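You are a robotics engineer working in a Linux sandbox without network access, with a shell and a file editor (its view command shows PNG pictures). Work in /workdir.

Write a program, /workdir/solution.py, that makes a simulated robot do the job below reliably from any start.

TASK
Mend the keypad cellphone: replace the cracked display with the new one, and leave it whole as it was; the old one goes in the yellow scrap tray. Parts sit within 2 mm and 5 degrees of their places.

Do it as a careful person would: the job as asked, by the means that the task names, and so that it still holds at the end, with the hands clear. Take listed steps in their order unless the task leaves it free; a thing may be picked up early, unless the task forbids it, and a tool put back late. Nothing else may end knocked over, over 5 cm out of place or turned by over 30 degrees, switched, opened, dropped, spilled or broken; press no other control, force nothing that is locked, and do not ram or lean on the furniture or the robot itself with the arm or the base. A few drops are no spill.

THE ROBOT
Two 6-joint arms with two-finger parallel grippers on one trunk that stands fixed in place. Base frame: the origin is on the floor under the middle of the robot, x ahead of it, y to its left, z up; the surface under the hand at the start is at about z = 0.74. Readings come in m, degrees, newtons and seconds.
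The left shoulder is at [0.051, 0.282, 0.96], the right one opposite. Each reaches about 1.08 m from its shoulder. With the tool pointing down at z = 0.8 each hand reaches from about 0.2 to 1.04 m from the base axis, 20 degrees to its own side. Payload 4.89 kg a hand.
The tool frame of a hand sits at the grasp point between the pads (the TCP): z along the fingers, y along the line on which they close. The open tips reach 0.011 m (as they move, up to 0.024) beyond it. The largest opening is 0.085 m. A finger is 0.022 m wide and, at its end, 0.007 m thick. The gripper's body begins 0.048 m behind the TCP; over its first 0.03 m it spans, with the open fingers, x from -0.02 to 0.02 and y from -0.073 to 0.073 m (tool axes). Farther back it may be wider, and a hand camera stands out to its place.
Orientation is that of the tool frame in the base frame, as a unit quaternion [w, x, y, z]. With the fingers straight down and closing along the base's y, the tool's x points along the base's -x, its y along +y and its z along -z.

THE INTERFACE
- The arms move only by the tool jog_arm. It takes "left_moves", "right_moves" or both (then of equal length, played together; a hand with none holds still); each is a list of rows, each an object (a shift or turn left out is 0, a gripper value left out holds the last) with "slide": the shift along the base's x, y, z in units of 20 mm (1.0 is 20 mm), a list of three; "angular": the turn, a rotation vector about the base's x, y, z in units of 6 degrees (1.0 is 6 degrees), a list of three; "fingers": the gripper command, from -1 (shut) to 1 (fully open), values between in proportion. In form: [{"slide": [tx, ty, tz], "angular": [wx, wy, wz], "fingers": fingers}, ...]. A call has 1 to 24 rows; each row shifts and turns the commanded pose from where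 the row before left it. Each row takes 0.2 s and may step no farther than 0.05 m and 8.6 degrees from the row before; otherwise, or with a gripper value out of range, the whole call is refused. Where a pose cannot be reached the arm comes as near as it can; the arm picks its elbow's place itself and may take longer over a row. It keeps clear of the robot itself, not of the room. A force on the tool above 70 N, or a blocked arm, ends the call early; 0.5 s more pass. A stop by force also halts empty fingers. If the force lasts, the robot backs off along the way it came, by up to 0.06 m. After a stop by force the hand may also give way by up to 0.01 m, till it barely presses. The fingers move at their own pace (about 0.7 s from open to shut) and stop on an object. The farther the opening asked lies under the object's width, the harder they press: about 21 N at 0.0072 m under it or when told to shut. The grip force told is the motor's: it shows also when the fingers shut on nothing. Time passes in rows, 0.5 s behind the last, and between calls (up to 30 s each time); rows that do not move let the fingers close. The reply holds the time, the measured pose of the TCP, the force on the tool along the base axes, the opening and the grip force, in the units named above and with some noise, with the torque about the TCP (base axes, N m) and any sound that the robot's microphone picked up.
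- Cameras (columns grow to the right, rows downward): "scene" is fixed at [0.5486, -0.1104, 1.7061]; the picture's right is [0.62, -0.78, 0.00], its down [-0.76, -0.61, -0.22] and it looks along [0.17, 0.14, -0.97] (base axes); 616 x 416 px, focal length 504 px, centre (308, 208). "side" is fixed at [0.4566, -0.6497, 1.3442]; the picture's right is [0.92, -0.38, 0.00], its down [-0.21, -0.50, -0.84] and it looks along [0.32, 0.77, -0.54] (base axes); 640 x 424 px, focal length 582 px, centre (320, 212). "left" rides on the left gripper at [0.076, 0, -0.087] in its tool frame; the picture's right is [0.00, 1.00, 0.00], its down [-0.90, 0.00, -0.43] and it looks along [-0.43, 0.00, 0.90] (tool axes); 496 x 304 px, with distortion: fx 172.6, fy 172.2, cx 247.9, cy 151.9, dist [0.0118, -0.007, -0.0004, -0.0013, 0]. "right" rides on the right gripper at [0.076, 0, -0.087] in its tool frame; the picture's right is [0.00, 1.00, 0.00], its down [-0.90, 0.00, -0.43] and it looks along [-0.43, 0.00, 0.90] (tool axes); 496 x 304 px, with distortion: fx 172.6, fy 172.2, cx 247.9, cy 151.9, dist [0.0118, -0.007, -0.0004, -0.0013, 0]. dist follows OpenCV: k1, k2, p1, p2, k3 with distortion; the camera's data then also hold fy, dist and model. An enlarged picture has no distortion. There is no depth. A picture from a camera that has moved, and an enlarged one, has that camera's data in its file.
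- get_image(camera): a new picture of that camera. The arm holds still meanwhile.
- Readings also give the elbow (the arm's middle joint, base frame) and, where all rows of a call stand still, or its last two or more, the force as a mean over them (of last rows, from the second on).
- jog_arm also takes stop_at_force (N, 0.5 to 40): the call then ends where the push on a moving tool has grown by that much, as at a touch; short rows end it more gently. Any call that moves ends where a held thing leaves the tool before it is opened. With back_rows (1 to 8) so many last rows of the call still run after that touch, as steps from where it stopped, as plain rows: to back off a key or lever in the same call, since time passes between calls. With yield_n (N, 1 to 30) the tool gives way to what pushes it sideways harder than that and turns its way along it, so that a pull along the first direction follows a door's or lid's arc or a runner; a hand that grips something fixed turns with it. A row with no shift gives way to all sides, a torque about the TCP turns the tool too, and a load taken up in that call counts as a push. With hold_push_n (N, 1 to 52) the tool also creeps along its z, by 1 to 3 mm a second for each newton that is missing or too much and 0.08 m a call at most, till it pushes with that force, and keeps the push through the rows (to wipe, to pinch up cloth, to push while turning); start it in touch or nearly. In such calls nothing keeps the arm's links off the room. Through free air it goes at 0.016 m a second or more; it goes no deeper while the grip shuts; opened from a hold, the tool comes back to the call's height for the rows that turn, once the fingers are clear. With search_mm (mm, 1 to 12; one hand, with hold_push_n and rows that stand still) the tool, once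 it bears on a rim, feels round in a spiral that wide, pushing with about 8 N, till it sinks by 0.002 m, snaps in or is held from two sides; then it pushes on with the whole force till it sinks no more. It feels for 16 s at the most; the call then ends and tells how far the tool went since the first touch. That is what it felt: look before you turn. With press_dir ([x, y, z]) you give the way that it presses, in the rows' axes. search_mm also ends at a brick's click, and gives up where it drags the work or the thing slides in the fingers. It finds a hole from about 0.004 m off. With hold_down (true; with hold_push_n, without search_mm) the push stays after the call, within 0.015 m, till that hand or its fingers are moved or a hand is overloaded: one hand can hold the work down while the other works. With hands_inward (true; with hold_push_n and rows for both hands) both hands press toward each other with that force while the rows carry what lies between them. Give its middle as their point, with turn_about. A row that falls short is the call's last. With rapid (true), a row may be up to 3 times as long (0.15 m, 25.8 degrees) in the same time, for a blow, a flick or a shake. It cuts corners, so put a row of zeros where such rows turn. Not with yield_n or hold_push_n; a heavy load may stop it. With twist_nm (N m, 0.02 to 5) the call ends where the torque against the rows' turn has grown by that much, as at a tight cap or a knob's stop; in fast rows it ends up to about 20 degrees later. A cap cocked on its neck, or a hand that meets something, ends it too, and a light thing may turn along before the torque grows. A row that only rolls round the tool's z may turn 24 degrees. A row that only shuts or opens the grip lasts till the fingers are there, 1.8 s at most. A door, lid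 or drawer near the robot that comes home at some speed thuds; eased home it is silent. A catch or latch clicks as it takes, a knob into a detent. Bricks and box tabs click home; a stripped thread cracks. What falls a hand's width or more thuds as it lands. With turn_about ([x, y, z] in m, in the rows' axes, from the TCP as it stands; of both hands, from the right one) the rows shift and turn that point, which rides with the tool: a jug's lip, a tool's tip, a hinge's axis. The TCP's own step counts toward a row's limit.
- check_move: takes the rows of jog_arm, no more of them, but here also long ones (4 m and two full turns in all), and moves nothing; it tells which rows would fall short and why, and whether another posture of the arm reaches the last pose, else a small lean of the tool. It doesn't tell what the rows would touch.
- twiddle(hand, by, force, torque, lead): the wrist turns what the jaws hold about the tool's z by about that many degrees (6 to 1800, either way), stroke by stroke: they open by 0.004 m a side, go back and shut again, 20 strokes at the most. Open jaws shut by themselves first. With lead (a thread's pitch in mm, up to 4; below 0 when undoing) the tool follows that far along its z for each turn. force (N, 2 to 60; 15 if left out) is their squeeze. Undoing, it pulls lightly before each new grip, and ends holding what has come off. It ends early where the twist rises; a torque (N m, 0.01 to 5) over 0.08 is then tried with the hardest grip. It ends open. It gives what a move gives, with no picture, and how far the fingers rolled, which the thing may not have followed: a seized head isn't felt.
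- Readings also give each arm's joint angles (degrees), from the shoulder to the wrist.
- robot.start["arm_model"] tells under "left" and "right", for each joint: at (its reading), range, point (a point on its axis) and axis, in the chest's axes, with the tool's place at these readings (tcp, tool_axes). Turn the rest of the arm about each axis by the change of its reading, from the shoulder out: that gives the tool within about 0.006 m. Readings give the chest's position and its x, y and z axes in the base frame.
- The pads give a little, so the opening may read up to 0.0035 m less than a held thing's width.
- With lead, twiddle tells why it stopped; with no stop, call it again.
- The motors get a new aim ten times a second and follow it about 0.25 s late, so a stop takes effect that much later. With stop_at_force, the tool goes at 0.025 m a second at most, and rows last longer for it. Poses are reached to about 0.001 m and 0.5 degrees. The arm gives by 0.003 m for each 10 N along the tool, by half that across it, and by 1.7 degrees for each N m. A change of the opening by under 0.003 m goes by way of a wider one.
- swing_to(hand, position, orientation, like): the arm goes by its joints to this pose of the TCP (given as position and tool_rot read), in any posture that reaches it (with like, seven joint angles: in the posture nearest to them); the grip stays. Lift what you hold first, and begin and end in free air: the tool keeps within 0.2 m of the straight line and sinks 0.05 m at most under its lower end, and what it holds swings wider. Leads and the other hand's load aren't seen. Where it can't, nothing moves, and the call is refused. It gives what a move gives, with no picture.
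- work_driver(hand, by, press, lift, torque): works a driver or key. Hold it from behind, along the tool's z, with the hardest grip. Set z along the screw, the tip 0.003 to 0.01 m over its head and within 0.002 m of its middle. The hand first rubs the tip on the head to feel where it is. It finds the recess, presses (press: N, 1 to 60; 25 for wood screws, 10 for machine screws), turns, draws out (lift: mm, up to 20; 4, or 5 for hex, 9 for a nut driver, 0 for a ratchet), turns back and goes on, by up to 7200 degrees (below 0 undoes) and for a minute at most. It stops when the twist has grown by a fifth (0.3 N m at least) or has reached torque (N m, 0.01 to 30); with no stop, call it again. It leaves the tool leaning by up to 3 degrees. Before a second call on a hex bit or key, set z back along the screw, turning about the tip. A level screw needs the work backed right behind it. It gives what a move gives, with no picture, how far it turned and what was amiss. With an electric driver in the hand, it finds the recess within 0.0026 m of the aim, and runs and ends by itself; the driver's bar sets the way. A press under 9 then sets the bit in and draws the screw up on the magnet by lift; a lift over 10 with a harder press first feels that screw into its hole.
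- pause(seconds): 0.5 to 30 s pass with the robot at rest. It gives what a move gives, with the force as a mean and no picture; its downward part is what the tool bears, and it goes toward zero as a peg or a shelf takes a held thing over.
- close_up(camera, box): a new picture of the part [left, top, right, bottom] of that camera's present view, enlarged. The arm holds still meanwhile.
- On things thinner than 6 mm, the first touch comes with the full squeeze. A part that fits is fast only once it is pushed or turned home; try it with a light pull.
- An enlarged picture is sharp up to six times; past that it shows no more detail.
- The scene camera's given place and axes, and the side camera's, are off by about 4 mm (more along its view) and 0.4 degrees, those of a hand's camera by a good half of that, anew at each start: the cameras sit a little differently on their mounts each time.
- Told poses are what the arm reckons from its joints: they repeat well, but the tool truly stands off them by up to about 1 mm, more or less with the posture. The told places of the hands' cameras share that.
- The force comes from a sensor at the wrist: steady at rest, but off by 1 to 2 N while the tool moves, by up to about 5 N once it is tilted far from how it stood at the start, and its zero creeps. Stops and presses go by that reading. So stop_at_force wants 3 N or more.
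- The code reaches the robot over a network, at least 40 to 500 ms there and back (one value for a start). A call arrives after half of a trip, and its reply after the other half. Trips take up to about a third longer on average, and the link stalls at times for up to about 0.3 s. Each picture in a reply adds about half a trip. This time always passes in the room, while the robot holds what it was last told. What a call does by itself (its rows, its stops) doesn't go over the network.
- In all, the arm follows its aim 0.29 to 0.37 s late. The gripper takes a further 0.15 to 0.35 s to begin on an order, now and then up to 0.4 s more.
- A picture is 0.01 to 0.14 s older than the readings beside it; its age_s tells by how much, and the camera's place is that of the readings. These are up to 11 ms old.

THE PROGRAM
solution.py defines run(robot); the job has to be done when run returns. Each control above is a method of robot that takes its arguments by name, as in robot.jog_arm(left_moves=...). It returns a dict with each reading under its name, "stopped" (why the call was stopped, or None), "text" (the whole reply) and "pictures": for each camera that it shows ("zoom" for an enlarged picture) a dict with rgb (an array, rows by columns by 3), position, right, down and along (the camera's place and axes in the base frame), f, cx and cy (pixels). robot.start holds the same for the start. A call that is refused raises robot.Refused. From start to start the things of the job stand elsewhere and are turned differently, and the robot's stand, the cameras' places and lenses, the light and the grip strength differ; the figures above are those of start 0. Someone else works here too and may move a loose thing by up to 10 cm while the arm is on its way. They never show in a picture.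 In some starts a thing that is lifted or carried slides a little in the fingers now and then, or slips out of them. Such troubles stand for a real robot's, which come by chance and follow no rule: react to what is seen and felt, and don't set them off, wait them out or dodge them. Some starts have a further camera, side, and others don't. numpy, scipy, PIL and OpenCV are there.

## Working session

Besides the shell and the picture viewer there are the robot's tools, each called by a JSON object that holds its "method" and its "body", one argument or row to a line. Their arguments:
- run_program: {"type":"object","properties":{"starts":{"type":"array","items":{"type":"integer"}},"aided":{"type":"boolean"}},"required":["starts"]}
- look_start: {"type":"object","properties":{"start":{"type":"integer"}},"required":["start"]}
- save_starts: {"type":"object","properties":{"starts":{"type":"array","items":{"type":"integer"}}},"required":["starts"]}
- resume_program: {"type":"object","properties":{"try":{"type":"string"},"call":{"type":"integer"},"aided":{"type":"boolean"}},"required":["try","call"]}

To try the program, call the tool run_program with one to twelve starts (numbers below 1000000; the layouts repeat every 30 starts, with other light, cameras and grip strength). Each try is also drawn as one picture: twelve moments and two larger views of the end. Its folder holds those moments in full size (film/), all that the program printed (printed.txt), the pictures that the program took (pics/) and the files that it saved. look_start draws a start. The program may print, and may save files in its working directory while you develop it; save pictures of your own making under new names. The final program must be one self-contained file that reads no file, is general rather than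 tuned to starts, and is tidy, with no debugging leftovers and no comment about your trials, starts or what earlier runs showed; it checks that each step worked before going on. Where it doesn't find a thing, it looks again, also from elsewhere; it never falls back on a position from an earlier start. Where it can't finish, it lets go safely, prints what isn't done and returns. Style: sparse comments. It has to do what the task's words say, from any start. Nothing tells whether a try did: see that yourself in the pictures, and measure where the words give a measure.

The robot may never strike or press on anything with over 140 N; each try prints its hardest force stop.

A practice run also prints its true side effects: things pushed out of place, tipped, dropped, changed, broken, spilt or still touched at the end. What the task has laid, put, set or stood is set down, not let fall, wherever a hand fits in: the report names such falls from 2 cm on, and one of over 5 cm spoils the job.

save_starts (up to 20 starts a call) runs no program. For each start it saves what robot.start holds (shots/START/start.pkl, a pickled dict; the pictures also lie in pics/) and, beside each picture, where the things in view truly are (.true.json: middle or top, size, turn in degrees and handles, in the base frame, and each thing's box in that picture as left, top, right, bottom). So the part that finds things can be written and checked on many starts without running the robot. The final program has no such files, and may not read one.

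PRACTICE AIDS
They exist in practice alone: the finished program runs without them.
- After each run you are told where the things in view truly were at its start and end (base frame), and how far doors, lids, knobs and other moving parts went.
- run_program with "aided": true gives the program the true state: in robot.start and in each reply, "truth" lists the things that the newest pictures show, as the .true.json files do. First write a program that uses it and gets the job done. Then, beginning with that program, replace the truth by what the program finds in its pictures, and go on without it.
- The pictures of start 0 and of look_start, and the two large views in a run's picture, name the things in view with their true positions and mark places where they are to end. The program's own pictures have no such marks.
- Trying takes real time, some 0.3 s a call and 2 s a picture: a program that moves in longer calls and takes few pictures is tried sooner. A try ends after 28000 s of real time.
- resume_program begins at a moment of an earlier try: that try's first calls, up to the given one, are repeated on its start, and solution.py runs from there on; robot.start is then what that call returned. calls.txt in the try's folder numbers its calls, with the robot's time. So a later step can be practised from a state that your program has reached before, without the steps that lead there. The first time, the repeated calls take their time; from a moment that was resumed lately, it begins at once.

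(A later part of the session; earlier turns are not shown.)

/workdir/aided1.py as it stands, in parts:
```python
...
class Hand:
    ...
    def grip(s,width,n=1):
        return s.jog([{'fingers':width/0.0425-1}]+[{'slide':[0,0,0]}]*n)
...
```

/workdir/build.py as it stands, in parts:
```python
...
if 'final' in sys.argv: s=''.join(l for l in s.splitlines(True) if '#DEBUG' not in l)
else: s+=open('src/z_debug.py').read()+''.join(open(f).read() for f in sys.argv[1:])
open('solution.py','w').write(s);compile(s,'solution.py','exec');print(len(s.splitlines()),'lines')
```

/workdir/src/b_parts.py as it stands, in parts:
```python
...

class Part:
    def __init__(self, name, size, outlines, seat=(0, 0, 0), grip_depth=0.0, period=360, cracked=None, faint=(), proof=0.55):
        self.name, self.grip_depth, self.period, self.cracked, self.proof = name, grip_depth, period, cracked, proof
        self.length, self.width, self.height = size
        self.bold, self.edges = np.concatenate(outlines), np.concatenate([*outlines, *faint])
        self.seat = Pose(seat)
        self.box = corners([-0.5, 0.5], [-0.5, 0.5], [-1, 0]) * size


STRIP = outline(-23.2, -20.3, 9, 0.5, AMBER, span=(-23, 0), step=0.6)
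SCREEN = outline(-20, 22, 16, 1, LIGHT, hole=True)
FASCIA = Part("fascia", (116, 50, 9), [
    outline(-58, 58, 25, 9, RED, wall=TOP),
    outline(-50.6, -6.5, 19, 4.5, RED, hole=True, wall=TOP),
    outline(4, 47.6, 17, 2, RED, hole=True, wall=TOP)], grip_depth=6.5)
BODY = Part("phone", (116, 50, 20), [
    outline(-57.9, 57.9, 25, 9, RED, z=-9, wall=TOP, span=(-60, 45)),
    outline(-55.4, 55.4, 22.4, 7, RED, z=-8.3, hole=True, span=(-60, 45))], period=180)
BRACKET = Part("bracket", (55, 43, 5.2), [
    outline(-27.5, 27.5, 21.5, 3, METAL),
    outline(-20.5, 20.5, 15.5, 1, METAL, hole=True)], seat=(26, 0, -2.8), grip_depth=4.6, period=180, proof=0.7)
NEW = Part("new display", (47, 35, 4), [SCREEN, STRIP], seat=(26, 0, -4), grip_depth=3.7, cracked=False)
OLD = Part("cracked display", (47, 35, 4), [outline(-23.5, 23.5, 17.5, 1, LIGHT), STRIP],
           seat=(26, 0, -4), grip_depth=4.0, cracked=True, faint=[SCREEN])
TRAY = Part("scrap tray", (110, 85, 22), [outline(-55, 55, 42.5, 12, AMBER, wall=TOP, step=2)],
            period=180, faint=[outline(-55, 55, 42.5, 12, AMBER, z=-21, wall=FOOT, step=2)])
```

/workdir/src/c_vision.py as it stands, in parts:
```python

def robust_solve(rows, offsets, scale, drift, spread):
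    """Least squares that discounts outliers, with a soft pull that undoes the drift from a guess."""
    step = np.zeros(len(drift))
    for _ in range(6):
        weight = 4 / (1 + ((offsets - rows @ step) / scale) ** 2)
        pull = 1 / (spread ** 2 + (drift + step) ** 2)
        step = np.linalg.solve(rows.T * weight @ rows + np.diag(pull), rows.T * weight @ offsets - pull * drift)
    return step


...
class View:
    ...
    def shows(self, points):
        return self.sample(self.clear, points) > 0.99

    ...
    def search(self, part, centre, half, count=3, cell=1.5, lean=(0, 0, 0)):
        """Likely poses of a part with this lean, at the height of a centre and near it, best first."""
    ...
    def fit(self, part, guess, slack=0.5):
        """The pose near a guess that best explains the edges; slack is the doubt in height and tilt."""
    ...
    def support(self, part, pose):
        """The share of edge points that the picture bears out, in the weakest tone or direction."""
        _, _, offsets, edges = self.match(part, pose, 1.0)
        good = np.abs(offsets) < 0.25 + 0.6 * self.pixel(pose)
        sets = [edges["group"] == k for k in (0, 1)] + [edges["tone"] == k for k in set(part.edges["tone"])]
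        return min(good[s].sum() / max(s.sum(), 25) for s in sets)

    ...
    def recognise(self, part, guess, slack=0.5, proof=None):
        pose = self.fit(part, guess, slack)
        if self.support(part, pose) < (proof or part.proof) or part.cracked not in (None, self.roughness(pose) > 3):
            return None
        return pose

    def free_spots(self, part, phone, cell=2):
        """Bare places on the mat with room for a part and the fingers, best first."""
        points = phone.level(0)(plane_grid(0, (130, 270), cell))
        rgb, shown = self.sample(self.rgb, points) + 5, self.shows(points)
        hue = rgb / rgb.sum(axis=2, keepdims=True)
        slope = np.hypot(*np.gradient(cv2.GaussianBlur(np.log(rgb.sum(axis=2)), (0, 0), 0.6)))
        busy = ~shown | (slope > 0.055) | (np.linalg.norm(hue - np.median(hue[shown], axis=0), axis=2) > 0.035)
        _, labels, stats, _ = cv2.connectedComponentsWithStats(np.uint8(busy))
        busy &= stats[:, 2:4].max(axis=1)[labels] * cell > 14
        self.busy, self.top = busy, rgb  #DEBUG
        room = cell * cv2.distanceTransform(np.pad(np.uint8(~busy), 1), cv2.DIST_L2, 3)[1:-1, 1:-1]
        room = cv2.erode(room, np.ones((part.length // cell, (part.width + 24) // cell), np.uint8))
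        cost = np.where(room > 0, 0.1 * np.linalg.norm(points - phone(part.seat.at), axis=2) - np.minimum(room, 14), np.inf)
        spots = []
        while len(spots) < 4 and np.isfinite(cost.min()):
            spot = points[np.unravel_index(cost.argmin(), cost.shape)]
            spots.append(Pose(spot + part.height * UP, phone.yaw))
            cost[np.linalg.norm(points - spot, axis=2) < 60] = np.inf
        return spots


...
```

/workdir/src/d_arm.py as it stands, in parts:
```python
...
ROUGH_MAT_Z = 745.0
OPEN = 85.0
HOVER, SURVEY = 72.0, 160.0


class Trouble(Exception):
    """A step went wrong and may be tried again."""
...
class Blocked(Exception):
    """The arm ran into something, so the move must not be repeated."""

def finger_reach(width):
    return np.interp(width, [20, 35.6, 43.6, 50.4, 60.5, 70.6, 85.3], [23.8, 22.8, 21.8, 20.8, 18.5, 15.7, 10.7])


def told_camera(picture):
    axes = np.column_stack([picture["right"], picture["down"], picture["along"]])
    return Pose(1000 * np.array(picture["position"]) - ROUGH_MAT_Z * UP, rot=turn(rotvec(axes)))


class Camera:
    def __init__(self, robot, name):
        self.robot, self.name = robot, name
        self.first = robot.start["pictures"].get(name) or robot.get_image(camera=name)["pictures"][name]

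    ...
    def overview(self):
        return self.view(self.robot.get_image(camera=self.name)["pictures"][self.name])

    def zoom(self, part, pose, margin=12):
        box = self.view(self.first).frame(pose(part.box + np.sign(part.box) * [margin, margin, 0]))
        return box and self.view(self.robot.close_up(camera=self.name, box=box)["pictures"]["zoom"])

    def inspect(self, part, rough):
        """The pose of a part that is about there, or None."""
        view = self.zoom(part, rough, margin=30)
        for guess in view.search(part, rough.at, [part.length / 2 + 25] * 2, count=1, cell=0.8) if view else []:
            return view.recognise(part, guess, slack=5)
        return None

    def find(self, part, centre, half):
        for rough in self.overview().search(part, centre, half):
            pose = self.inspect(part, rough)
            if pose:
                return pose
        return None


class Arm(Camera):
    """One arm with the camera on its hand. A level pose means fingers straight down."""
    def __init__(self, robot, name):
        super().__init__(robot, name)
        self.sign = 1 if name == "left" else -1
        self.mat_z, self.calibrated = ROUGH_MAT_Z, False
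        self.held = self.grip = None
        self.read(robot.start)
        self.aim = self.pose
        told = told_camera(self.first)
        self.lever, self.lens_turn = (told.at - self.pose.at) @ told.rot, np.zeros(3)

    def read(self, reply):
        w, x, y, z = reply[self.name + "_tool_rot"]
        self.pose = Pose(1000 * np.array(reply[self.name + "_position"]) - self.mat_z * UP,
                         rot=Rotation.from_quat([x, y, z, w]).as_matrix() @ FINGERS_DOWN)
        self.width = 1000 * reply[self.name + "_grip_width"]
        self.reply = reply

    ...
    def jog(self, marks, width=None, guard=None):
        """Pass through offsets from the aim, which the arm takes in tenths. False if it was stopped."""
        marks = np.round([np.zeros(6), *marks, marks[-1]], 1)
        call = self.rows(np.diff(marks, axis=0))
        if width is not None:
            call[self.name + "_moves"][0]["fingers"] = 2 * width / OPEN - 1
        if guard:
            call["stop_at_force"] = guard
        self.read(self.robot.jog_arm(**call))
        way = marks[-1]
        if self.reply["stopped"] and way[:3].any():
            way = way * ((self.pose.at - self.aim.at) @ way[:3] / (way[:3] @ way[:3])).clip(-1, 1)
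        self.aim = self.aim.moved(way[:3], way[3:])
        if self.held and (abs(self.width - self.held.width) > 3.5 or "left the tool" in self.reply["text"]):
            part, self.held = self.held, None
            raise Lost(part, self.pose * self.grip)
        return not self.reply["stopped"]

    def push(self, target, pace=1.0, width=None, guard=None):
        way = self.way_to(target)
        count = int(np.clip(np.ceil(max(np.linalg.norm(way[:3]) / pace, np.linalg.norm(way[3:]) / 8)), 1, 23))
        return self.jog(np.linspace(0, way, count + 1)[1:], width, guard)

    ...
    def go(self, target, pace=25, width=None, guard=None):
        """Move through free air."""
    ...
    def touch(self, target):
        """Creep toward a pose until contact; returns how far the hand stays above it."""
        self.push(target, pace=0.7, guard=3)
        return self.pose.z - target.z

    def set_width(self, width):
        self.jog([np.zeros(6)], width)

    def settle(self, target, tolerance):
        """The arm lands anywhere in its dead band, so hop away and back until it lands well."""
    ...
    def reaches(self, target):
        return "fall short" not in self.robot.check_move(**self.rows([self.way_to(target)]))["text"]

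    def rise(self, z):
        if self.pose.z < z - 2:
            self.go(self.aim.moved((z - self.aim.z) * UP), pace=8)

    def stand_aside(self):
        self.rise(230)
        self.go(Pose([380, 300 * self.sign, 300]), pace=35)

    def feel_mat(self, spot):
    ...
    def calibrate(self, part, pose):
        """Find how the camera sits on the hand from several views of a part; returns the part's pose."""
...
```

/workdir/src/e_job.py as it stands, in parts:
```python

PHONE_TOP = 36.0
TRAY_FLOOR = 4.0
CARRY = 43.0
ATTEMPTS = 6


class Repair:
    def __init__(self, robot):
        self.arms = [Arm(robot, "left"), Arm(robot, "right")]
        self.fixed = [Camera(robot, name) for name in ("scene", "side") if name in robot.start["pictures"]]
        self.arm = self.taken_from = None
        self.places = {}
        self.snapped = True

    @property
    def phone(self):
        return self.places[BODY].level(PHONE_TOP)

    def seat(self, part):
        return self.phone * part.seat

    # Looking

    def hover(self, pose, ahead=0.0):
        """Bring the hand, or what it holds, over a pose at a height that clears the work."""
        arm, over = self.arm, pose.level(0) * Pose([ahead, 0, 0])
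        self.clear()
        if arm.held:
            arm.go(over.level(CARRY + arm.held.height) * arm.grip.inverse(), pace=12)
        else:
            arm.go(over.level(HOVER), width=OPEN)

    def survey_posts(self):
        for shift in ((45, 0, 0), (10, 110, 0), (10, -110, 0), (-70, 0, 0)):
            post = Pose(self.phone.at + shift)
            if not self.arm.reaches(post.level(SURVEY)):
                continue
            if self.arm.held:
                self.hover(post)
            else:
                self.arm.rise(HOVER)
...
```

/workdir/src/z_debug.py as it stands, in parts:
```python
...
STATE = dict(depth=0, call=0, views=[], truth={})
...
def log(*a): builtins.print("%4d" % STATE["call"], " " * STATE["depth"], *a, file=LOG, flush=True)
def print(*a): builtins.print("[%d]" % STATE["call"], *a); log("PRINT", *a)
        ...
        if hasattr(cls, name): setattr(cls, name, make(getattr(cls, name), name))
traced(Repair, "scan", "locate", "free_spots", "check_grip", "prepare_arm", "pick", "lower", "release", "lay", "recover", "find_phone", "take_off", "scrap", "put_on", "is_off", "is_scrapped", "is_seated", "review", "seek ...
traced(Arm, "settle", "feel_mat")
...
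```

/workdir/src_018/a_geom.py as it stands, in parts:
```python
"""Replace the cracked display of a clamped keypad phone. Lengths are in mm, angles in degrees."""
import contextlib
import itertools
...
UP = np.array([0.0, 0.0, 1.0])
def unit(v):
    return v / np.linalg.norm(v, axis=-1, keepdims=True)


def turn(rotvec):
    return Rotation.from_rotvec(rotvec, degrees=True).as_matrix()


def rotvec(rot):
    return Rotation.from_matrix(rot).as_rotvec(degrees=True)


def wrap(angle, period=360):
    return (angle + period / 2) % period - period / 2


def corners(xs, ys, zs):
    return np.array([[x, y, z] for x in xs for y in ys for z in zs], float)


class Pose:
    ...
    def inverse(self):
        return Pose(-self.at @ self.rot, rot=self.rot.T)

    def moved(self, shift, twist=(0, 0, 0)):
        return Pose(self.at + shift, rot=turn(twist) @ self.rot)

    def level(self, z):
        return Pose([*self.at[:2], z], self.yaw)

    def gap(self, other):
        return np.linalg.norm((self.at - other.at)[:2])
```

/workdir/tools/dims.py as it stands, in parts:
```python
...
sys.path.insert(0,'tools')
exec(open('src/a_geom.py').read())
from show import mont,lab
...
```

```bash
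cd /workdir && python3 - <<'EOF'
def sub(fn, a, b):
    s=open(fn).read(); assert s.count(a)==1, (fn,a,s.count(a)); open(fn,'w').write(s.replace(a,b))
P='src/b_parts.py'; V='src/c_vision.py'; A='src/d_arm.py'; J='src/e_job.py'
s=open(P).read()
i=s.index('class Part:'); j=s.index('STRIP =')
s=s[:i]+'''class Part:
    def __init__(self, name, size, outlines, faint=(), proof=0.55, cracked=None, period=360,
                 seat=(0, 0, 0), grip_depth=0.0, rail=None):
        self.name, self.proof, self.cracked, self.period = name, proof, cracked, period
        self.length, self.width, self.height = size
        self.box = corners([-0.5, 0.5], [-0.5, 0.5], [-1, 0]) * size
        self.bold, self.edges = np.concatenate(outlines), np.concatenate([*outlines, *faint])
        self.seat, self.grip_depth = Pose(seat), grip_depth
        holds = [(x * self.length, 0, 0, self.width) for x in (0, 0.25, -0.25)]
        if rail:
            holds[1:1] = [(rail[0], side * rail[1], 0, 6) for side in (1, -1)]
        if self.length < 70:
            holds[1:1] = [(0, 0, 90, self.length)]
            holds += [(0, side * self.width / 4, 90, self.length) for side in (1, -1)]
        self.grasps = [(Pose([x, y, -grip_depth], yaw), span) for x, y, yaw, span in holds]


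'''+s[j:]
s=s.replace('grip_depth=6.5)','grip_depth=6.5, rail=(-25, 22))').replace('''hole=True)], seat=(26, 0, -2.8), grip_depth=4.6, period=180, proof=0.7)''','''hole=True)],
    proof=0.7, period=180, seat=(26, 0, -2.8), grip_depth=4.6, rail=(0, 18.5))''')
s=s.replace('''           seat=(26, 0, -4), grip_depth=4.0, cracked=True, faint=[SCREEN])''','''           faint=[SCREEN], cracked=True, seat=(26, 0, -4), grip_depth=4.0)''').replace('seat=(26, 0, -4), grip_depth=3.7, cracked=False)','cracked=False, seat=(26, 0, -4), grip_depth=3.7)')
open(P,'w').write(s)

sub(V,'''

def robust_solve''','''

LEANS = [turn(360 * k / count * UP) @ [tilt, 0, 0]
         for tilt, count in ((0, 1), (20, 6), (35, 10), (50, 12)) for k in range(count)]


def robust_solve''')
sub(V,'''    def free_spots(''','''    def suspects(self, part, near, reach):
        """Distinct poses, of any lean, in which the part may lie near a place; the best first."""
        half = [reach + part.length / 2] * 2
        poses = [self.fit(part, guess, slack=20) for z in (12, 28) for lean in LEANS
                 for guess in self.search(part, near.level(z).at, half, cell=2, lean=lean)]
        poses = sorted((p for p in poses if -8 < p.z < 55), key=lambda p: -self.support(part, p))
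        return [p for k, p in enumerate(poses) if all(p.gap(q) > 8 for q in poses[:k])]

    def free_spots(''')
sub(A,'''    def inspect(self, part, rough):
        """The pose of a part that is about there, or None."""
        view = self.zoom(part, rough, margin=30)
        for guess in view.search(part, rough.at, [part.length / 2 + 25] * 2, count=1, cell=0.8) if view else []:
            return view.recognise(part, guess, slack=5)
        return None

    def find(self, part, centre, half):
        for rough in self.overview().search(part, centre, half):
            pose = self.inspect(part, rough)
            if pose:
                return pose
        return None
''','''    def see(self, part, guess, slack, proof=None):
        return self.zoom(part, guess).recognise(part, guess, slack, proof)

    def find_flat(self, part, centre, half):
        for rough in self.overview().search(part, centre, half):
            view = self.zoom(part, rough, margin=30)
            for guess in view.search(part, rough.at, [part.length / 2 + 25] * 2, count=1, cell=0.8):
                yield view.recognise(part, guess, slack=5)

    def find_fallen(self, part, near, reach=65):
        for guess in self.zoom(part, near, reach).suspects(part, near, reach)[:3]:
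            yield self.see(part, guess, slack=10)
''')
sub(A,'''        return box and self.view(self.robot.close_up(camera=self.name, box=box)["pictures"]["zoom"])''','''        return self.view(self.robot.close_up(camera=self.name, box=box)["pictures"]["zoom"]) if box else self.overview()''')
sub(A,'self.held = self.grip = None','self.held = self.grip = self.span = None\n        self.heard = ""')
sub(A,'abs(self.width - self.held.width) > 3.5','abs(self.width - self.span) > 3.5')
sub(A,'''        way = marks[-1]
''','''        self.heard += "".join(line for line in self.reply["text"].splitlines() if "heard" in line)
        way = marks[-1]
''')
sub(A,'''def finger_reach''','''def first(sightings):
    return next(filter(None, sightings), None)


def finger_reach''')
sub(A,'''def told_camera''','''def fingertips(width):
    return corners([-11, 11], [-width / 2 - 7, width / 2 + 7], [-finger_reach(width)])


def told_camera''')
s=open(A).read().replace('self.first','self.sample');open(A,'w').write(s)

open(J,'w').write('''

PHONE_TOP = 36.0
TRAY_FLOOR = 4.0
CARRY = 45.0
ATTEMPTS = 7


class Repair:
    def __init__(self, robot):
        self.arms = [Arm(robot, "left"), Arm(robot, "right")]
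        self.fixed = [Camera(robot, name) for name in ("scene", "side") if name in robot.start["pictures"]]
        self.arm = self.taken_from = None
        self.places, self.misses = {}, collections.Counter()
        self.opened = self.snapped = False

    @property
    def phone(self):
        return self.places[BODY].level(PHONE_TOP)

    def seat(self, part):
        return self.phone * part.seat

    def place(self, part):
        return self.places.get(part) or self.scan(part)

    # Looking

    def hover(self, pose):
        """Bring the hand, or what it holds, over a pose at a height that clears the work."""
        arm = self.arm
        self.clear()
        if arm.held:
            arm.go(pose.level(CARRY + arm.held.height) * arm.grip.inverse(), pace=12)
        else:
            arm.go(Pose(pose.level(HOVER).at, wrap(pose.yaw, 180)), width=OPEN)

    def survey_posts(self, centre):
        for shift in ((45, 0, 0), (10, 110, 0), (10, -110, 0), (-70, 0, 0)):
            post = Pose(centre.at + shift)
            if not self.arm.reaches(post.level(SURVEY)):
                continue
            if self.arm.held:
                self.hover(post)
            else:
                self.clear()
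                self.arm.go(post.level(SURVEY), width=OPEN)
            yield self.arm

    def sightings(self, part):
        last = self.places.get(part)
        heights = {BODY: [PHONE_TOP], TRAY: [TRAY.height]}.get(part, [part.height + 5, PHONE_TOP - 2])
        for camera in itertools.chain(self.survey_posts(last or self.phone), self.fixed):
            if last and camera is self.arm and part not in (BODY, TRAY):
                yield from camera.find_fallen(part, last)
            for z in heights:
                yield from camera.find_flat(part, self.phone.level(z).at, (190, 360))

    def scan(self, part):
        pose = first(self.sightings(part))
        if not pose:
            raise Trouble(f"the {part.name} is not to be seen")
        return self.note(part, pose)

    def note(self, part, pose):
        if part.period == 180 and abs(wrap(pose.yaw - self.places.get(part, self.phone).yaw)) > 90:
            pose = pose * Pose(yaw=180)
        self.places[part] = pose
        return pose

    def locate(self, part, slack=0.5):
        """Look closely where a part should be, and search the bench if it is not there."""
        guess = self.phone if part is BODY else self.place(part)
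        for _ in range(4):
            post = guess * Pose([42 if part is BODY else 0, 0, 0])
            self.engage(post)
            self.hover(post)
            pose = self.arm.see(part, guess, slack + guess.tilt)
            if pose and pose.near(guess):
                return self.note(part, pose)
            guess = self.note(part, pose) if pose else self.scan(part)
        raise Trouble(f"the {part.name} can't be made out")

    def free_spot(self, part):
        for arm in self.survey_posts(self.phone):
            for spot in filter(self.in_reach, arm.overview().free_spots(part, self.phone)):
                return spot
        raise Trouble(f"there is no room for the {part.name}")

    def check_grip(self):
        """See how the held part lies in the fingers."""
        arm, part = self.arm, self.arm.held
        arm.held = None
        view = arm.zoom(part, arm.pose * arm.grip)
        arm.held = part
        pose = first(view.recognise(part, arm.pose * arm.grip.moved([slid, 0, 0], [0, pitch, 0]), 1 + abs(pitch), proof=0.55)
                     for slid in (0, 8, -8) for pitch in (0, 12, -12))
        if not pose:
            raise Trouble(f"the {part.name} can't be made out in the fingers")
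        arm.grip = arm.pose.inverse() * pose

    # Handling

    def in_reach(self, pose):
        return self.arm.reaches(Pose(pose.level(HOVER).at + [8, -8 * self.arm.sign, 0]))

    def engage(self, *poses):
        """Change arms if the one at work can't reach these poses."""
        if all(map(self.in_reach, poses)):
            return
        if self.arm.held or not self.arm.calibrated:
            raise Trouble("the place is out of reach")
        self.arm.stand_aside()
        self.arm = self.arms[self.arm is self.arms[0]]
        self.prepare_arm()

    def prepare_arm(self):
        model = BODY if self.opened else FASCIA
        self.arm.go(self.phone.level(SURVEY), pace=35, width=OPEN)
        self.places[BODY] = self.locate(model, slack=5)
        if not self.arm.calibrated:
            self.arm.feel_mat(self.free_spot(BRACKET))
            self.places[BODY] = self.places[model] = self.arm.calibrate(model, self.phone)

    def choose_grasp(self, part, pose):
        """The first grasp that keeps fingers and camera off the ground; the next one after each miss."""
        floor, ranked = pose(part.box)[:, 2].min(), []
        for rank, (grasp, span) in enumerate(part.grasps):
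            costs = {}
            for way in [grasp, grasp * Pose(yaw=180)] if grasp.yaw else [grasp]:
                hand = hand_on(pose * way, span)
                dig = max(floor - hand(fingertips(span + 6))[:, 2].min() - 0.6, 0)
                costs[way] = rank + 5 * dig + max(105 - hand(CAMERA_ON_HAND)[2], 0) ** 2 / 800 + (hand.yaw / 110) ** 4
            way = min(costs, key=costs.get)
            ranked.append((costs[way], rank, way, span))
        return sorted(ranked)[self.misses[part] % len(ranked)][2:]

    def pick(self, part, destination):
        self.engage(self.place(part), destination)
        pose = self.locate(part)
        arm, (grasp, span) = self.arm, self.choose_grasp(part, pose)
        above = Pose((part.grip_depth + 2.5) * UP)
        self.misses[part] += 1
        arm.go(hand_on(pose * grasp, span) * Pose((HOVER - 22 - pose.z + pose.tilt) * UP), pace=8, width=span + 6)
        arm.go(hand_on(pose * grasp, span) * above, pace=4, guard=6)
        seen = arm.see(part, pose, 0.5 + pose.tilt, proof=0.55)
        if not (seen and seen.near(pose)):
            self.misses[part] -= 1
            raise Trouble(f"the {part.name} is no longer where it was")
        hand = hand_on(seen * grasp, span)
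        arm.settle(hand * above, (0.7 - 0.4 * abs(hand.rot[1, 0]), 0.7 - 0.4 * abs(hand.rot[0, 0]), 1, 1, 1, 0.3))
        if arm.touch(hand) > 1.2 and arm.touch(hand) > 1.2:
            raise Trouble(f"the fingers don't get down beside the {part.name}")
        arm.set_width(max(span - 10, 0))
        arm.held, arm.span, arm.grip = part, span, arm.pose.inverse() * seen
        self.taken_from, self.opened, self.snapped = seen, True, False
        if not arm.push(arm.aim.moved(7 * UP), guard=30):
            self.release()
            raise Trouble(f"the {part.name} is stuck")
        self.clear()
        self.misses[part] = 0
        self.check_grip()

    def clear(self):
        arm = self.arm
        arm.rise(CARRY + arm.pose.z - (arm.pose * arm.grip)(arm.held.box)[:, 2].min() if arm.held else HOVER + arm.pose.tilt)

    def lower(self, place, clearance, tolerance=None):
        """Lower the held part until something touches; returns the gap left to the floor of its place."""
        arm = self.arm
        hand = place * arm.grip.inverse()
        overhang = max(place(arm.held.box)[:, 2].min() - hand(fingertips(arm.width))[:, 2].min(), 0)
        above = hand.moved((clearance + overhang) * UP)
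        arm.go(above, pace=3, guard=5)
        if tolerance:
            arm.settle(above, tolerance)
        return arm.touch(hand.moved(-5 * UP)) - 5 - overhang

    def release(self):
        arm, part = self.arm, self.arm.held
        self.places[part], arm.held = arm.pose * arm.grip, None
        arm.set_width(arm.span + 6)
        arm.push(arm.aim * Pose(8 * UP), pace=2)
        self.clear()

    def lay(self, place):
        self.hover(place)
        self.check_grip()
        if self.lower(place, 5) < -4:
            self.arm.touch(self.arm.aim.moved(-12 * UP))
        self.release()

    def let_go(self):
        """Put a held part back where it was taken, and get the hand clear."""
        with contextlib.suppress(Trouble):
            if self.arm.held:
                self.hover(self.taken_from)
                self.lower(self.taken_from, 8)
        with contextlib.suppress(Trouble):
            if self.arm.held:
                self.release()
            self.clear()

    # Steps, each with its check

    def find_phone(self, part):
        pose = first(first(camera.find_flat(part, (650, 0, PHONE_TOP), (400, 500))) for camera in self.fixed + self.arms)
        if not pose:
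            for arm in self.arms:
                arm.stand_aside()
            raise Trouble("the phone is not to be seen")
        self.places[BODY] = self.places[part] = pose.level(PHONE_TOP)
        self.arm, idle = self.arms if pose.at[1] > 50 else self.arms[::-1]
        idle.stand_aside()
        self.prepare_arm()

    def is_found(self, part):
        return part in self.places and self.arm.calibrated

    def expect_inside(self, part):
        if part not in self.places:
            self.locate(BODY)
            self.places[part] = self.seat(part)

    def set_aside(self, part):
        self.expect_inside(part)
        self.engage(self.places[part])
        spot = self.free_spot(part)
        self.pick(part, spot)
        self.lay(spot)

    def is_aside(self, part):
        pose = self.locate(part, slack=3)
        return pose.z < part.height + 2.5 and pose.tilt < 4

    def scrap(self, part):
        self.expect_inside(part)
        self.pick(part, self.place(TRAY))
        self.lay(self.locate(TRAY, slack=2).level(TRAY_FLOOR + part.height))

    def is_scrapped(self, part):
        pose = self.locate(part, slack=3)
        if pose.gap(self.place(TRAY)) > 150:
            return False
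        box = (self.locate(TRAY, slack=2).level(0).inverse() * pose)(part.box)
        return bool(np.all(np.abs(box) < [TRAY.length / 2, TRAY.width / 2, TRAY.height - 5]))

    def put_on(self, part):
        if self.choose_grasp(part, self.place(part))[0] is not part.grasps[0][0]:
            self.set_aside(part)
        self.pick(part, self.phone * Pose([42, 0, 0]))
        arm = self.arm
        for shift in (0, 0, 0.5, -0.5):
            self.locate(BODY)
            self.hover(self.seat(part))
            self.check_grip()
            arm.heard = ""
            gap = self.lower(self.seat(part) * Pose([shift, 0, 0]), 4.5, (0.2, 0.2, 1, 1, 1, 20 / part.length))
            log("height", part.name, gap)  #DEBUG
            if gap < 1.0:
                break
        if part is FASCIA:
            arm.push(arm.aim.moved(-4 * UP))
            arm.push(arm.aim.moved(3.5 * UP))
            self.snapped = "snap" in arm.heard
        self.release()
        self.places[part] = self.seat(part)

    def is_seated(self, part):
        pose = self.locate(part, slack=3)
        error = self.seat(part).inverse() * pose
        log("seat error", part.name, error)  #DEBUG
        return np.linalg.norm(error.at[:2]) < 1.3 and error.z < 1.0 and max(abs(error.yaw), error.tilt) < 1.8

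    def is_snapped(self, part):
        return self.is_seated(part) and self.snapped

    @contextlib.contextmanager
    def coping(self):
        try:
            yield
        except Trouble as trouble:
            print(f"Trouble: {trouble}.")
            if isinstance(trouble, Lost):
                self.places[trouble.part] = trouble.place.level(20)
            if self.arm:
                self.let_go()

    def persist(self, action, check, part):
        for _ in range(ATTEMPTS):
            with self.coping():
                action(part)
            with self.coping():
                if check(part):
                    return True
        return False


def run(robot):
    job = Repair(robot)
    steps = [("find the phone", job.find_phone, job.is_found, FASCIA),
             ("take the fascia off", job.set_aside, job.is_aside, FASCIA),
             ("take the bracket off", job.set_aside, job.is_aside, BRACKET),
             ("put the cracked display in the tray", job.scrap, job.is_scrapped, OLD),
             ("fit the new display", job.put_on, job.is_seated, NEW),
             ("refit the bracket", job.put_on, job.is_seated, BRACKET),
             ("refit the fascia", job.put_on, job.is_snapped, FASCIA)]
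    try:
        while steps and job.persist(*steps[0][1:]):
            steps.pop(0)
    except (Blocked, robot.Refused) as reason:
        print(f"Stopped: {reason}.")
    with contextlib.suppress(Trouble, Blocked, robot.Refused):
        if job.arm:
            job.let_go()
            job.arm.rise(230)
    print("Not done: " + "; ".join(step[0] for step in steps) + "." if steps else "The phone is mended.")
''')
sub(A,'''def told_camera''','''def hand_on(grasp, span):
    """The hand's pose with the fingertips at a grasp: upright if nearly so, and never leaning far."""
    normal = grasp.rot[:, 2]
    excess = grasp.tilt if grasp.tilt < 4 else max(grasp.tilt - 32, 0)
    return grasp.moved(0, excess * unit(np.cross(normal, UP) + 1e-9)) * Pose(finger_reach(span) * UP)


def told_camera''')
sub(A,'OPEN = 85.0\n','OPEN = 85.0\nCAMERA_ON_HAND = (-76, 0, 87)\n')
sub('src/a_geom.py','import contextlib','import collections\nimport contextlib')
sub('src/a_geom.py','''        return np.linalg.norm((self.at - other.at)[:2])
''','''        return np.linalg.norm((self.at - other.at)[:2])

    def near(self, other):
        return np.linalg.norm(self.at - other.at) < 5 and np.linalg.norm(rotvec(self.rot @ other.rot.T)) < 5
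''')
sub('src/z_debug.py','"is_off", "is_scrapped"','"is_aside", "set_aside", "free_spot", "choose_grasp", "is_scrapped"')
EOF
cat > tools/drops.py <<'EOF'

# practice harness: lets go of the held part near an edge once or twice per step, to exercise the recovery
ATTEMPTS = 9
RNG = None
BUDGET = collections.Counter()
_persist, _pick = Repair.persist, Repair.pick
def persist(self, action, check, part):
    global RNG
    RNG = RNG or np.random.default_rng(int(abs(self.arms[0].pose.at).sum() * 10) + SEED)
    BUDGET[part] = DROPS.get((action.__name__ if action.__name__ != "g" else "", part), 1)
    STATE["scans"] = 0
    return _persist(self, action, check, part)
def pick(self, part, destination):
    _pick(self, part, destination)
    if BUDGET[part] <= 0: return
    BUDGET[part] -= 1
    a, b = self.taken_from.at, destination.at
    side = np.sign((a + b)[1] / 2 - self.phone.at[1]) or 1
    ys = [RNG.uniform(5, 45), RNG.uniform(20, 45), RNG.uniform(45, 70)]
    if part is OLD: ys += [RNG.uniform(145, 180)] * 2
    y = self.phone.at[1] + side * RNG.choice(ys)
    f = np.clip((y - a[1]) / (b[1] - a[1] + 1e-6), 0, 1)
    if RNG.random() < 0.15: f = RNG.random(); y = a[1] + f * (b[1] - a[1])
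    self.hover(Pose([a[0] + f * (b[0] - a[0]), y, 0], RNG.uniform(-20, 20)))
    log("DROP", part.name, self.phone.inverse() * self.arm.pose * self.arm.grip)
    self.arm.jog([np.zeros(6)], self.arm.span + 20)
_scan = Repair.scan
def scan(self, part):
    try: return _scan(self, part)
    except Trouble:
        STATE["scans"] += 1
        if STATE["scans"] > 1: raise Blocked("not found twice")
        raise
Repair.persist, Repair.pick, Repair.scan = persist, pick, scan
DROPS, SEED = {}, 0
EOF
python3 build.py tools/drops.py
```

```text
920 lines
```

{"method": "run_program", "body": {
  "starts": [2,5,8,11],
  "aided": true
}}

```text
start 2: the program ran to its end; ended at 508 s after 329 calls; force stops 0; side effects: none; picture: runs/020_start2/film.png
truly, at the start (base frame, m): keypad middle [0.727, 0.075, 0.778], turned -90.0 degrees; new display middle [0.72, 0.195, 0.756], turned -90.0 degrees; display bracket middle [0.781, 0.075, 0.777], turned -90.0 degrees; phone fascia middle [0.755, 0.075, 0.777], turned -90.0 degrees; cracked display middle [0.781, 0.075, 0.776], turned -90.0 degrees; scrap top [0.755, -0.128, 0.75], turned -90.0 degrees; yellow scrap tray middle [0.755, -0.128, 0.757], turned -90.0 degrees; pink polishing cloth middle [0.74, -0.344, 0.758], its own corners [[0.743, -0.425, 0.741], [0.679, -0.331, 0.741], [0.708, -0.233, 0.752], [0.785, -0.397, 0.741]], 38% lying open; yellow screen cloth middle [0.734, 0.521, 0.76], its own corners [[0.772, 0.514, 0.741], [0.722, 0.603, 0.741], [0.692, 0.46, 0.745], [0.742, 0.403, 0.742]], 22% lying open; clamped keypad phone middle [0.763, 0.075, 0.761], turned -90.0 degrees; grey repair mat middle [0.765, 0.075, 0.747], turned -90.0 degrees
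truly, at the end (base frame, m): keypad middle [0.727, 0.075, 0.778], turned -90.0 degrees; new display middle [0.72, 0.195, 0.756], turned -90.0 degrees; display bracket middle [0.7, -0.027, 0.749], turned -90.0 degrees; phone fascia middle [0.8, -0.027, 0.75], turned -90.0 degrees; cracked display middle [0.779, 0.018, 0.756], turned 91.0 degrees; scrap top [0.755, -0.128, 0.75], turned -90.0 degrees; clamped keypad phone middle [0.762, 0.075, 0.761], turned -90.0 degrees; grey repair mat middle [0.765, 0.075, 0.747], turned -90.0 degrees; yellow scrap tray middle [0.755, -0.128, 0.757], turned -90.0 degrees; display change leaflet middle [1.025, -0.011, 0.873], turned -87.0 degrees
[49] Trouble: the fascia is not in the fingers.
[111] Trouble: the bracket is not in the fingers.
[175] Trouble: the cracked display is not in the fingers.
[251] Trouble: the cracked display is not to be seen.
[328] Stopped: not found twice.
[329] Not done: put the cracked display in the tray; fit the new display; refit the bracket; refit the fascia.

start 5: the program ran to its end; ended at 225 s after 204 calls; force stops 0; side effects: none; picture: runs/020_start5/film.png
truly, at the start (base frame, m): keypad middle [0.727, -0.025, 0.778], turned -90.0 degrees; new display middle [0.72, 0.095, 0.756], turned -90.0 degrees; display bracket middle [0.781, -0.025, 0.777], turned -90.0 degrees; phone fascia middle [0.755, -0.025, 0.777], turned -90.0 degrees; cracked display middle [0.781, -0.025, 0.776], turned -90.0 degrees; scrap top [0.755, -0.228, 0.75], turned -90.0 degrees; pink polishing cloth middle [0.74, -0.444, 0.758], its own corners [[0.743, -0.524, 0.741], [0.68, -0.43, 0.741], [0.709, -0.333, 0.752], [0.785, -0.497, 0.741]], 38% lying open; yellow scrap tray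 middle [0.755, -0.228, 0.757], turned -90.0 degrees; clamped keypad phone middle [0.763, -0.025, 0.761], turned -90.0 degrees; grey repair mat middle [0.765, -0.025, 0.747], turned -90.0 degrees; purple lens cloth middle [0.943, -0.51, 0.754], its own corners [[0.969, -0.476, 0.741], [0.93, -0.396, 0.741], [0.805, -0.499, 0.757], [0.923, -0.561, 0.741]], 44% lying open; yellow screen cloth middle [0.734, 0.421, 0.76], its own corners [[0.772, 0.414, 0.741], [0.722, 0.503, 0.741], [0.691, 0.361, 0.745], [0.742, 0.303, 0.742]], 22% lying open
truly, at the end (base frame, m): keypad middle [0.727, -0.025, 0.778], turned -90.0 degrees; new display middle [0.72, 0.095, 0.756], turned -90.0 degrees; display bracket middle [0.781, -0.025, 0.777], turned -90.0 degrees; phone fascia middle [0.755, -0.073, 0.763], turned -90.0 degrees; cracked display middle [0.781, -0.025, 0.776], turned -90.0 degrees; scrap top [0.755, -0.228, 0.75], turned -90.0 degrees; clamped keypad phone middle [0.763, -0.025, 0.761], turned -90.0 degrees; grey repair mat middle [0.765, -0.025, 0.747], turned -90.0 degrees; yellow scrap tray middle [0.755, -0.228, 0.757], turned -90.0 degrees; display change leaflet middle [1.02, -0.053, 0.873], turned -86.0 degrees; pink polishing cloth middle [0.74, -0.444, 0.758], its own corners [[0.743, -0.524, 0.741], [0.68, -0.43, 0.741], [0.709, -0.333, 0.752], [0.785, -0.497, 0.741]], 38% lying open
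[48] Trouble: the fascia is not in the fingers.
[74] Trouble: there is no room for the fascia.
[92] Trouble: there is no room for the fascia.
[110] Trouble: there is no room for the fascia.
[128] Trouble: there is no room for the fascia.
[146] Trouble: there is no room for the fascia.
[164] Trouble: there is no room for the fascia.
[182] Trouble: there is no room for the fascia.
[200] Trouble: there is no room for the fascia.
[204] Not done: take the fascia off; take the bracket off; put the cracked display in the tray; fit the new display; refit the bracket; refit the fascia.

start 8: the program ran to its end; ended at 552 s after 426 calls; force stops 0; side effects: none; picture: runs/020_start8/film.png
truly, at the start (base frame, m): keypad middle [0.677, -0.025, 0.778], turned -90.0 degrees; new display middle [0.67, 0.095, 0.756], turned -90.0 degrees; display bracket middle [0.731, -0.025, 0.777], turned -90.0 degrees; phone fascia middle [0.705, -0.025, 0.777], turned -90.0 degrees; cracked display middle [0.731, -0.025, 0.776], turned -90.0 degrees; scrap top [0.705, -0.228, 0.75], turned -90.0 degrees; yellow scrap tray middle [0.705, -0.228, 0.757], turned -90.0 degrees; yellow screen cloth middle [0.684, 0.421, 0.76], its own corners [[0.722, 0.414, 0.741], [0.672, 0.503, 0.741], [0.642, 0.36, 0.745], [0.692, 0.303, 0.742]], 22% lying open; pink polishing cloth middle [0.69, -0.444, 0.758], its own corners [[0.693, -0.525, 0.741], [0.629, -0.431, 0.741], [0.658, -0.333, 0.752], [0.735, -0.497, 0.741]], 38% lying open; clamped keypad phone middle [0.713, -0.025, 0.761], turned -90.0 degrees; grey repair mat middle [0.715, -0.025, 0.747], turned -90.0 degrees
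truly, at the end (base frame, m): keypad middle [0.676, -0.025, 0.778], turned -90.0 degrees; new display middle [0.735, 0.031, 0.756], turned 90.0 degrees; display bracket middle [0.666, -0.125, 0.749], turned -90.0 degrees; phone fascia middle [0.765, 0.159, 0.75], turned -90.0 degrees; cracked display middle [0.704, -0.232, 0.752], turned -90.0 degrees; scrap top [0.705, -0.228, 0.75], turned -90.0 degrees; clamped keypad phone middle [0.713, -0.024, 0.761], turned -90.0 degrees; yellow scrap tray middle [0.705, -0.228, 0.757], turned -90.0 degrees; grey repair mat middle [0.715, -0.025, 0.747], turned -90.0 degrees; pink polishing cloth middle [0.69, -0.444, 0.758], its own corners [[0.693, -0.525, 0.741], [0.629, -0.431, 0.741], [0.658, -0.333, 0.752], [0.735, -0.497, 0.741]], 38% lying open; display change leaflet middle [0.969, 0.08, 0.873], turned -91.0 degrees; yellow screen cloth middle [0.684, 0.421, 0.76], its own corners [[0.722, 0.414, 0.741], [0.672, 0.503, 0.741], [0.642, 0.36, 0.745], [0.692, 0.303, 0.742]], 22% lying open
[48] Trouble: the fascia is not in the fingers.
[71] Trouble: there is no room for the fascia.
[130] Trouble: the bracket is not in the fingers.
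[153] Trouble: the hand met something on its way down.
[211] Trouble: the cracked display is not in the fingers.
[222] Trouble: the hand met something on its way down.
[277] Trouble: the new display is not in the fingers.
[337] Trouble: the fingers don't get down beside the new display.
[354] Trouble: the hand fell short of its place.
[372] Trouble: the hand fell short of its place.
[384] Trouble: the hand fell short of its place.
[402] Trouble: the new display is no longer where it was.
[408] Trouble: the hand fell short of its place.
[411] Trouble: the hand fell short of its place.
[414] Trouble: the hand fell short of its place.
[417] Trouble: the hand fell short of its place.
[420] Trouble: the hand fell short of its place.
[423] Trouble: the hand fell short of its place.
[426] Trouble: the hand fell short of its place.
[426] Not done: fit the new display; refit the bracket; refit the fascia.

start 11: the program ran to its end; ended at 667 s after 444 calls; force stops 0; side effects: none; picture: runs/020_start11/film.png
truly, at the start (base frame, m): keypad middle [0.627, -0.025, 0.778], turned -90.0 degrees; new display middle [0.62, 0.095, 0.756], turned -90.0 degrees; display bracket middle [0.681, -0.025, 0.777], turned -90.0 degrees; phone fascia middle [0.655, -0.025, 0.777], turned -90.0 degrees; cracked display middle [0.681, -0.025, 0.776], turned -90.0 degrees; scrap top [0.655, -0.228, 0.75], turned -90.0 degrees; yellow scrap tray middle [0.655, -0.228, 0.757], turned -90.0 degrees; pink polishing cloth middle [0.64, -0.444, 0.758], its own corners [[0.643, -0.524, 0.741], [0.58, -0.43, 0.741], [0.609, -0.333, 0.752], [0.685, -0.497, 0.741]], 38% lying open; purple lens cloth middle [0.843, -0.51, 0.754], its own corners [[0.869, -0.476,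 0.741], [0.83, -0.396, 0.741], [0.705, -0.499, 0.757], [0.823, -0.561, 0.741]], 44% lying open; yellow screen cloth middle [0.634, 0.421, 0.76], its own corners [[0.672, 0.414, 0.741], [0.622, 0.503, 0.741], [0.591, 0.36, 0.745], [0.642, 0.303, 0.742]], 22% lying open; clamped keypad phone middle [0.663, -0.025, 0.761], turned -90.0 degrees; grey repair mat middle [0.665, -0.025, 0.747], turned -90.0 degrees
truly, at the end (base frame, m): keypad middle [0.626, -0.025, 0.778], turned -90.0 degrees; new display middle [0.681, -0.025, 0.776], turned -90.0 degrees; display bracket middle [0.681, -0.025, 0.777], turned -90.0 degrees; phone fascia middle [0.655, -0.025, 0.777], turned -90.0 degrees; cracked display middle [0.655, -0.231, 0.752], turned -90.0 degrees; scrap top [0.655, -0.228, 0.75], turned -90.0 degrees; clamped keypad phone middle [0.663, -0.025, 0.761], turned -90.0 degrees; grey repair mat middle [0.665, -0.025, 0.747], turned -90.0 degrees; yellow scrap tray middle [0.655, -0.228, 0.757], turned -90.0 degrees; display change leaflet middle [0.954, 0.024, 0.873], turned -87.0 degrees; yellow screen cloth middle [0.634, 0.421, 0.76], its own corners [[0.672, 0.414, 0.741], [0.622, 0.503, 0.741], [0.591, 0.36, 0.745], [0.642, 0.303, 0.742]], 22% lying open
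[48] Trouble: the fascia is not in the fingers.
[106] Trouble: the bracket is not in the fingers.
[164] Trouble: the cracked display is not in the fingers.
[216] Trouble: the scrap tray can't be made out.
[281] Trouble: the new display is not in the fingers.
[354] Trouble: the bracket is not in the fingers.
[404] Trouble: the fascia is not in the fingers.
[444] The phone is mended.
```

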